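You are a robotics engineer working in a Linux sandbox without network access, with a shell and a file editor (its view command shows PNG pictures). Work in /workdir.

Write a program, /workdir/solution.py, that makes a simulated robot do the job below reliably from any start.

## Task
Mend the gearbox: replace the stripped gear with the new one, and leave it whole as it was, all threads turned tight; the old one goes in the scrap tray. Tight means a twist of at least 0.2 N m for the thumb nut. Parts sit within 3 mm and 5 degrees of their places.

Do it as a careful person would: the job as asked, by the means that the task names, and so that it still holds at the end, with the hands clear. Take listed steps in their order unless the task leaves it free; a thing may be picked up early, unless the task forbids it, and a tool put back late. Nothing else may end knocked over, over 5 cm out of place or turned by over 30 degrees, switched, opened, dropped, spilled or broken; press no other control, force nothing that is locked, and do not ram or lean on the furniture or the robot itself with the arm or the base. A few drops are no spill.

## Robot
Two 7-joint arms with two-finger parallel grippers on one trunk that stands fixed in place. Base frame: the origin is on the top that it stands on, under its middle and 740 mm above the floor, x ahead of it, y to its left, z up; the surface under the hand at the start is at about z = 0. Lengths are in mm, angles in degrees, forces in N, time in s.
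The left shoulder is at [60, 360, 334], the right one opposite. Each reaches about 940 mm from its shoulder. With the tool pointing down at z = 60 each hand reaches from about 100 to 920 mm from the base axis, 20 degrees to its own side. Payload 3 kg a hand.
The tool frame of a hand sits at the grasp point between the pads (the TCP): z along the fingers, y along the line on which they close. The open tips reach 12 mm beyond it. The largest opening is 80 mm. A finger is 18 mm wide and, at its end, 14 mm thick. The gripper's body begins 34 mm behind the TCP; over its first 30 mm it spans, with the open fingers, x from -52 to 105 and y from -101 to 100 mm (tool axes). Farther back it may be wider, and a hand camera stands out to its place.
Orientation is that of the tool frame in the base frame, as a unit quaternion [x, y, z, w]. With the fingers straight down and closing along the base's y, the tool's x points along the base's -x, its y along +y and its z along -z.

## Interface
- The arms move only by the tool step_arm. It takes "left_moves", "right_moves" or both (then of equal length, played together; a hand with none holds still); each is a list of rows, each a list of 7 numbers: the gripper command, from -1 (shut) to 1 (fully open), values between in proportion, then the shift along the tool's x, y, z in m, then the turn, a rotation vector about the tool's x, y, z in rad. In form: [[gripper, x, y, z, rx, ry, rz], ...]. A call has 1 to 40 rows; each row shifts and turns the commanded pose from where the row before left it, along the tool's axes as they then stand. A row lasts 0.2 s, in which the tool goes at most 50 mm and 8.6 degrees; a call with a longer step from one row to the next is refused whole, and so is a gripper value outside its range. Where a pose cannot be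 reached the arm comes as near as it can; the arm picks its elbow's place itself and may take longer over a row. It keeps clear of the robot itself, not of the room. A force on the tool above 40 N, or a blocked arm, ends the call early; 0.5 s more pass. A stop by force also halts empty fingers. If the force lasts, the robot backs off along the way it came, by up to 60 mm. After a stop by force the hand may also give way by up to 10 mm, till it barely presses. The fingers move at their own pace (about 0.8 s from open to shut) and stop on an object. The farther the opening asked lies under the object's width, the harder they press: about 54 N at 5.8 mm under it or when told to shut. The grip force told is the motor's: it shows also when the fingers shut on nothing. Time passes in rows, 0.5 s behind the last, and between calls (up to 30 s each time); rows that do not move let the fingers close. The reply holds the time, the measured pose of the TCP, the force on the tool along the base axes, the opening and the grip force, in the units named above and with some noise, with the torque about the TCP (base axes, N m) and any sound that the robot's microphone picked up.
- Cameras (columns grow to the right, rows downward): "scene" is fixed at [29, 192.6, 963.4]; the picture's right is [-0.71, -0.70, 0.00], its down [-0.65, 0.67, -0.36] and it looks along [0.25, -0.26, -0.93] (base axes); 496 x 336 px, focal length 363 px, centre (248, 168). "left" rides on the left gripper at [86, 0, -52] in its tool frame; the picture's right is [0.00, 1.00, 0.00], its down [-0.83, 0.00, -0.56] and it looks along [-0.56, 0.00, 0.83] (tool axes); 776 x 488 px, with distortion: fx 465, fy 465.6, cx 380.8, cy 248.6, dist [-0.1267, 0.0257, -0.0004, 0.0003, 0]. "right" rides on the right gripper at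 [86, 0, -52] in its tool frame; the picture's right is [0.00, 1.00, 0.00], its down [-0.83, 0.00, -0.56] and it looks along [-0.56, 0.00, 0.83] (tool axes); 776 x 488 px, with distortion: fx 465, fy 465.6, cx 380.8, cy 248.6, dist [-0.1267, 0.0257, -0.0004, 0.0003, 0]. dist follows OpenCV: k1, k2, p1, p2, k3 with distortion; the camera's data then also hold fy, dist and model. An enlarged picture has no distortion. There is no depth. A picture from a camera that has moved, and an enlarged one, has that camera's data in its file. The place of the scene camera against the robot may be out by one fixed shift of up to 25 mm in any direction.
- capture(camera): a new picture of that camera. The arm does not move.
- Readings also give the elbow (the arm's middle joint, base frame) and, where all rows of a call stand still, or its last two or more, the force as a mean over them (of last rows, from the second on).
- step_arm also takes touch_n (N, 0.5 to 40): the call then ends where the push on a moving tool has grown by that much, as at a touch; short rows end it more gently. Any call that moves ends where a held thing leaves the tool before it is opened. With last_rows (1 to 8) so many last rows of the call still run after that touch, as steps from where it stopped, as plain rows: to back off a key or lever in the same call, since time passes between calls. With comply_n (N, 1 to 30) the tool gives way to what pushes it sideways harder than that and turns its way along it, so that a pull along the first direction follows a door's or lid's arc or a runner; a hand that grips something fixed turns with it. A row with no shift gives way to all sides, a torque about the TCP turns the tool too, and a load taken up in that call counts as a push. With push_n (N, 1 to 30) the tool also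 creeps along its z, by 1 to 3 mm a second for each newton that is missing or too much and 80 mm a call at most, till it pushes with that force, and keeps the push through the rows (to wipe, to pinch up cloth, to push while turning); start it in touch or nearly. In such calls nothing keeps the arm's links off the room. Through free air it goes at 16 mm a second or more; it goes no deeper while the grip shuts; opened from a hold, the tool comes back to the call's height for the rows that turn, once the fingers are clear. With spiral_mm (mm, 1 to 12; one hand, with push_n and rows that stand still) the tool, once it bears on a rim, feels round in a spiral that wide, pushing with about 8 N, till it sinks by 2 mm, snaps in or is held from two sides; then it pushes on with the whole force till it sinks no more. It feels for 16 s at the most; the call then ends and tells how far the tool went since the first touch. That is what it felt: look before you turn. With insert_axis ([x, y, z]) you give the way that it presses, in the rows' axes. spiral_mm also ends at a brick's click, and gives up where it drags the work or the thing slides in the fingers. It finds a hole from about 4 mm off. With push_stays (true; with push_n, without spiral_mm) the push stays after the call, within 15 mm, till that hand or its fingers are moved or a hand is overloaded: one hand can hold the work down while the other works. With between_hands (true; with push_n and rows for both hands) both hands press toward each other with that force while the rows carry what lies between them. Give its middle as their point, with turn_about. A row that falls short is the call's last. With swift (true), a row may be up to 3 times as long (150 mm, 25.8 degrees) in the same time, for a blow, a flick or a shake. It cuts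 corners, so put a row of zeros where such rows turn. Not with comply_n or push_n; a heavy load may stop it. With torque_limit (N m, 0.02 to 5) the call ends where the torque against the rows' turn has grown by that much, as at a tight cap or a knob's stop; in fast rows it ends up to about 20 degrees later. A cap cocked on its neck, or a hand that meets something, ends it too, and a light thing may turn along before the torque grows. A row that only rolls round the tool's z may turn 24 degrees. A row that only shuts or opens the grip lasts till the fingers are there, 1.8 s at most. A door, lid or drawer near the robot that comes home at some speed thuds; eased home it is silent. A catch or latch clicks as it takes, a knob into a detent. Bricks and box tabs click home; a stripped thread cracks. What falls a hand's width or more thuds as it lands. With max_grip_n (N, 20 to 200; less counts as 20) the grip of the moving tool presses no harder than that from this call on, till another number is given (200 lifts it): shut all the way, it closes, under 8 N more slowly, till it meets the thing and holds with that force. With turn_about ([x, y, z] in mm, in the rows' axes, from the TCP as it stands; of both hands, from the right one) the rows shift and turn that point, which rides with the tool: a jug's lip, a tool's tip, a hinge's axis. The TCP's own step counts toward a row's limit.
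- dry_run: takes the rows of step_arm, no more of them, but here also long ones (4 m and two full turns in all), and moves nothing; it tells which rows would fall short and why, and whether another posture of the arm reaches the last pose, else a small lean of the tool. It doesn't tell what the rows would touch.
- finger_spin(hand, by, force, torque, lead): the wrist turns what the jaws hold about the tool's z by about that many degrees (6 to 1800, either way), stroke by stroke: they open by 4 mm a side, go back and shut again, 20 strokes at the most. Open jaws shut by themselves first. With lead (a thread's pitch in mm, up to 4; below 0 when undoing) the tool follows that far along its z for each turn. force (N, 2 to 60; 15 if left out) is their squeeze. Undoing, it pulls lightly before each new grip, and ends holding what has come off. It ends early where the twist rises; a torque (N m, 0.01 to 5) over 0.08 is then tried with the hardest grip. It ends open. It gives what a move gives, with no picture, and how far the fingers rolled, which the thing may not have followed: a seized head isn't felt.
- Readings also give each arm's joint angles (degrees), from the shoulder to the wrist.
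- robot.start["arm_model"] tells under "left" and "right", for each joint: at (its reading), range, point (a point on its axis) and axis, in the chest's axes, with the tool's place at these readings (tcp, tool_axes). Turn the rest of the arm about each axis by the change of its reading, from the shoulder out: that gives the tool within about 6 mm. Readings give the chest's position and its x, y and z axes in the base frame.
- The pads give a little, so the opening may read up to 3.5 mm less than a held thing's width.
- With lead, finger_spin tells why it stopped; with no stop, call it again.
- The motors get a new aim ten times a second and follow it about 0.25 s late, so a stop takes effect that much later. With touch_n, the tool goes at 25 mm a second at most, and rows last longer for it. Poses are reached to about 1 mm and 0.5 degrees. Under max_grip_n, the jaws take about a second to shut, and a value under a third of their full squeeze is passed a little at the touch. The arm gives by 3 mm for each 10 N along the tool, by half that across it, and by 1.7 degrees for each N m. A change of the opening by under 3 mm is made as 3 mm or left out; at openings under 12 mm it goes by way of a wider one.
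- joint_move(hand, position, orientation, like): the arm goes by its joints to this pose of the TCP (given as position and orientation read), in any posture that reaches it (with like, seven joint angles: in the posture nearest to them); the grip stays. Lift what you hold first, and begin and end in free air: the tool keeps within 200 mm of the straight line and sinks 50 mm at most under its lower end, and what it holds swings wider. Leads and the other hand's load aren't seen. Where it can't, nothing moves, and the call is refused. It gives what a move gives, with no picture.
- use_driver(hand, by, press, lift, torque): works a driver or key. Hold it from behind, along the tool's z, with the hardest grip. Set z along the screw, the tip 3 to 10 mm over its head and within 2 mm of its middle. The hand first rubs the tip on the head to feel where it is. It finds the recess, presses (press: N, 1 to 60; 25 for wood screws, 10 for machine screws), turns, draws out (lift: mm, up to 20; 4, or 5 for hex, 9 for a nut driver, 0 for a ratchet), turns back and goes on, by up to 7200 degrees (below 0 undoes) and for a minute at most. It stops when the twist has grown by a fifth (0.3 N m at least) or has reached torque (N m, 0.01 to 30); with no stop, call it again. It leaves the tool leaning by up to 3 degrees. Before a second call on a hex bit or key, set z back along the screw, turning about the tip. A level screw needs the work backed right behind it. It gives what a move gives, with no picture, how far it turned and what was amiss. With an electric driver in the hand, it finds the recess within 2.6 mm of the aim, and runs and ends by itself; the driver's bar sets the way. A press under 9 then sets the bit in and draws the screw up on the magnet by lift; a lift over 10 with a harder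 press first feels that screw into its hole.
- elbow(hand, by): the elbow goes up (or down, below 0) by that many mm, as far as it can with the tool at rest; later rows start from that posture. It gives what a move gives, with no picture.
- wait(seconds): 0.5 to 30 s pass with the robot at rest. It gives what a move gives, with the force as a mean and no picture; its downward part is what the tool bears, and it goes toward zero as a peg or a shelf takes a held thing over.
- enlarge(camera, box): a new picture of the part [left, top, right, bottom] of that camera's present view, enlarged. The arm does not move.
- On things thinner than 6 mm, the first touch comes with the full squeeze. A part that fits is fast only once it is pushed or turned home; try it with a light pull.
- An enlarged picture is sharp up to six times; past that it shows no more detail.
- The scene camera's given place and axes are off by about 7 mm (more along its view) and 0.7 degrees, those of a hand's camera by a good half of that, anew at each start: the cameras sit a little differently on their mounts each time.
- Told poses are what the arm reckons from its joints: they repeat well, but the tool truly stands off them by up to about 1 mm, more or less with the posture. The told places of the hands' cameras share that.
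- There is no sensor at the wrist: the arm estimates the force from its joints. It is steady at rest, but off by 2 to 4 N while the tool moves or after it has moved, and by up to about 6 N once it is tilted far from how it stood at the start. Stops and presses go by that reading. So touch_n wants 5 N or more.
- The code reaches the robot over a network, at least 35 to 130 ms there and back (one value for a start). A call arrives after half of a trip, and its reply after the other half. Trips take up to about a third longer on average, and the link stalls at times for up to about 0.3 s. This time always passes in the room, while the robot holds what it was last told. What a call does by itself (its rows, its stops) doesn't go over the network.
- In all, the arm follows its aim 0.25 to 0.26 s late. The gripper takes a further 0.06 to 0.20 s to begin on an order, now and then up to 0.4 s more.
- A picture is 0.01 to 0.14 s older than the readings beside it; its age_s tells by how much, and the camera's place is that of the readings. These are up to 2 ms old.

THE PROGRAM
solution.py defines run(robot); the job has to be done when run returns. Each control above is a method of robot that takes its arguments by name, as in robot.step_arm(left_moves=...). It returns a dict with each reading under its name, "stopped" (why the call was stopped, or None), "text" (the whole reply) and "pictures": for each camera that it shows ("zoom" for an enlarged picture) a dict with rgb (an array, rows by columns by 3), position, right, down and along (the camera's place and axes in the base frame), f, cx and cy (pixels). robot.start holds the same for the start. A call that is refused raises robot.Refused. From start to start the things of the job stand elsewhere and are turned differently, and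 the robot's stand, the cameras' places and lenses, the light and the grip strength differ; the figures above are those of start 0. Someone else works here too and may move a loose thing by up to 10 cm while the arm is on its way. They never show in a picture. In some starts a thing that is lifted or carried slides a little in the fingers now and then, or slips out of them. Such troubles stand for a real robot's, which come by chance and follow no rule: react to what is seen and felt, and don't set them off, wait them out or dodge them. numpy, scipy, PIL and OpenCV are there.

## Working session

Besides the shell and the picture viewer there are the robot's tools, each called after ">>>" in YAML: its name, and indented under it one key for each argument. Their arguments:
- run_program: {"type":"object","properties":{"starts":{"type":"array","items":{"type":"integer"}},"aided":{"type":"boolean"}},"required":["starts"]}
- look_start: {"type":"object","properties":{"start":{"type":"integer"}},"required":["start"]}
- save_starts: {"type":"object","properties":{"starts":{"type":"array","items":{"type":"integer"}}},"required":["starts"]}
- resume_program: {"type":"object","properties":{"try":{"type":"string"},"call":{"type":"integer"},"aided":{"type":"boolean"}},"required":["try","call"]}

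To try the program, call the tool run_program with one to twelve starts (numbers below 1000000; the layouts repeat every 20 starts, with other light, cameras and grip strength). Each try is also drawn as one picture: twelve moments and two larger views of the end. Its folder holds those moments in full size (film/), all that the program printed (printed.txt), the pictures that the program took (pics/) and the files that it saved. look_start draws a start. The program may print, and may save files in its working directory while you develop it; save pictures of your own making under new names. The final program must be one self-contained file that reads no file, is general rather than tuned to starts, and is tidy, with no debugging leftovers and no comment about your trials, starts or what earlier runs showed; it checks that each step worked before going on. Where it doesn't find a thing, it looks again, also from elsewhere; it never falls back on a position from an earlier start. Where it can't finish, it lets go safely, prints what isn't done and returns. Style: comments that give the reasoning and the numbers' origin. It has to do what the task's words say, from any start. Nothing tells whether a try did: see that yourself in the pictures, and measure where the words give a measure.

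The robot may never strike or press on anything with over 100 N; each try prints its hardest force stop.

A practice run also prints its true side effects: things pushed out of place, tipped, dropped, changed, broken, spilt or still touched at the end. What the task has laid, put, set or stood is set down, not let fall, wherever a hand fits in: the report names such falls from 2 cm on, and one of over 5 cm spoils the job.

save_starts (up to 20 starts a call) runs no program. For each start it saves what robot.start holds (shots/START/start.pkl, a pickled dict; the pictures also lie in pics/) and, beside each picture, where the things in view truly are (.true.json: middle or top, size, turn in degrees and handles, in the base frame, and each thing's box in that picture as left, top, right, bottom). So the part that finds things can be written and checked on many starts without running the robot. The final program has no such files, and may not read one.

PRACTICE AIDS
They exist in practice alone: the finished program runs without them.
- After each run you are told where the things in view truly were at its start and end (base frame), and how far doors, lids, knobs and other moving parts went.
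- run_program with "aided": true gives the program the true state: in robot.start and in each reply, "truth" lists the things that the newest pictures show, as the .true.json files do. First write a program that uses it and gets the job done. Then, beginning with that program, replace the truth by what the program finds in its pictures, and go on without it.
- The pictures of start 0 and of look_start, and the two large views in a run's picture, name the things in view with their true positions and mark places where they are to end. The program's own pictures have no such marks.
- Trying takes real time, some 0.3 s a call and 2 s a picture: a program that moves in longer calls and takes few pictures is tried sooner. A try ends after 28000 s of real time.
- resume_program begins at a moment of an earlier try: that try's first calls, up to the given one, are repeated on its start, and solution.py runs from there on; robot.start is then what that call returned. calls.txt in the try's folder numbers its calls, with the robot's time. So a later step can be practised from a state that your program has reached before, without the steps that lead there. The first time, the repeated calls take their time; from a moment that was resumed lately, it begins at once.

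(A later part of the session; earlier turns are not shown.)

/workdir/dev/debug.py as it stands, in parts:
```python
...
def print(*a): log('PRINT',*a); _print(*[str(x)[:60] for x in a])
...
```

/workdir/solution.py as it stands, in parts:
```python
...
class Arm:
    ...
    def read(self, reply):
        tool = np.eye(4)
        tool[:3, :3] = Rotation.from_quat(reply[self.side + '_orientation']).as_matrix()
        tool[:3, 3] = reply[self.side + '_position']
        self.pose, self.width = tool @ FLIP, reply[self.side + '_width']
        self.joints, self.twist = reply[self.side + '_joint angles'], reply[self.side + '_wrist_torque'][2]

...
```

View /workdir/dev/v.png

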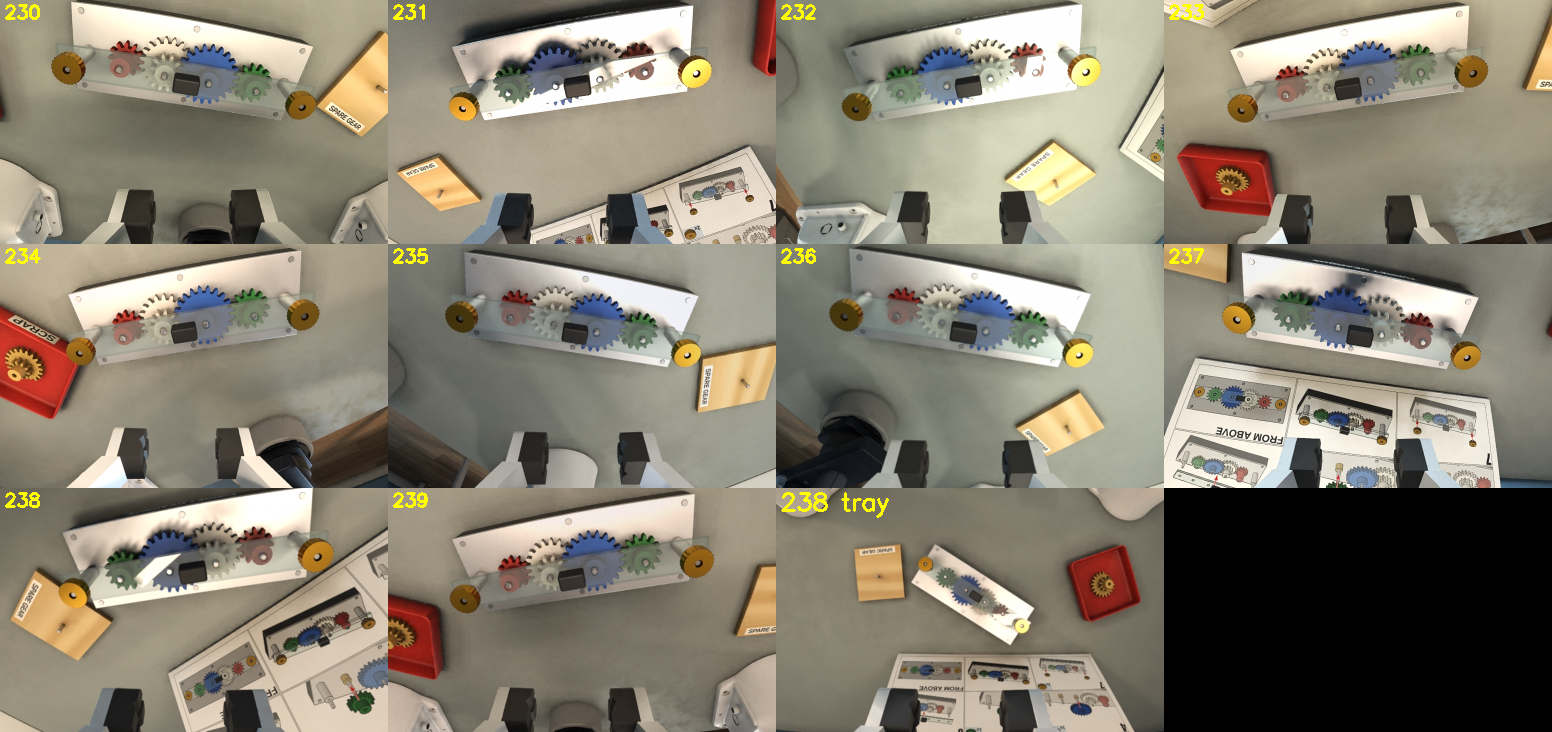

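```bash
cd /workdir && md5sum solution.py dev/final_v2.py && python3 -c "import ast;ast.parse(open('solution.py').read());print('parses')" && wc -l solution.py && grep -nE "truth|open\(|imread|imwrite|pickle|np\.load|np\.save" solution.py | head
```

```text
edf3c05ddc7f49a725147a41d6c352a4  solution.py
edf3c05ddc7f49a725147a41d6c352a4  dev/final_v2.py
parses
1672 solution.py
```

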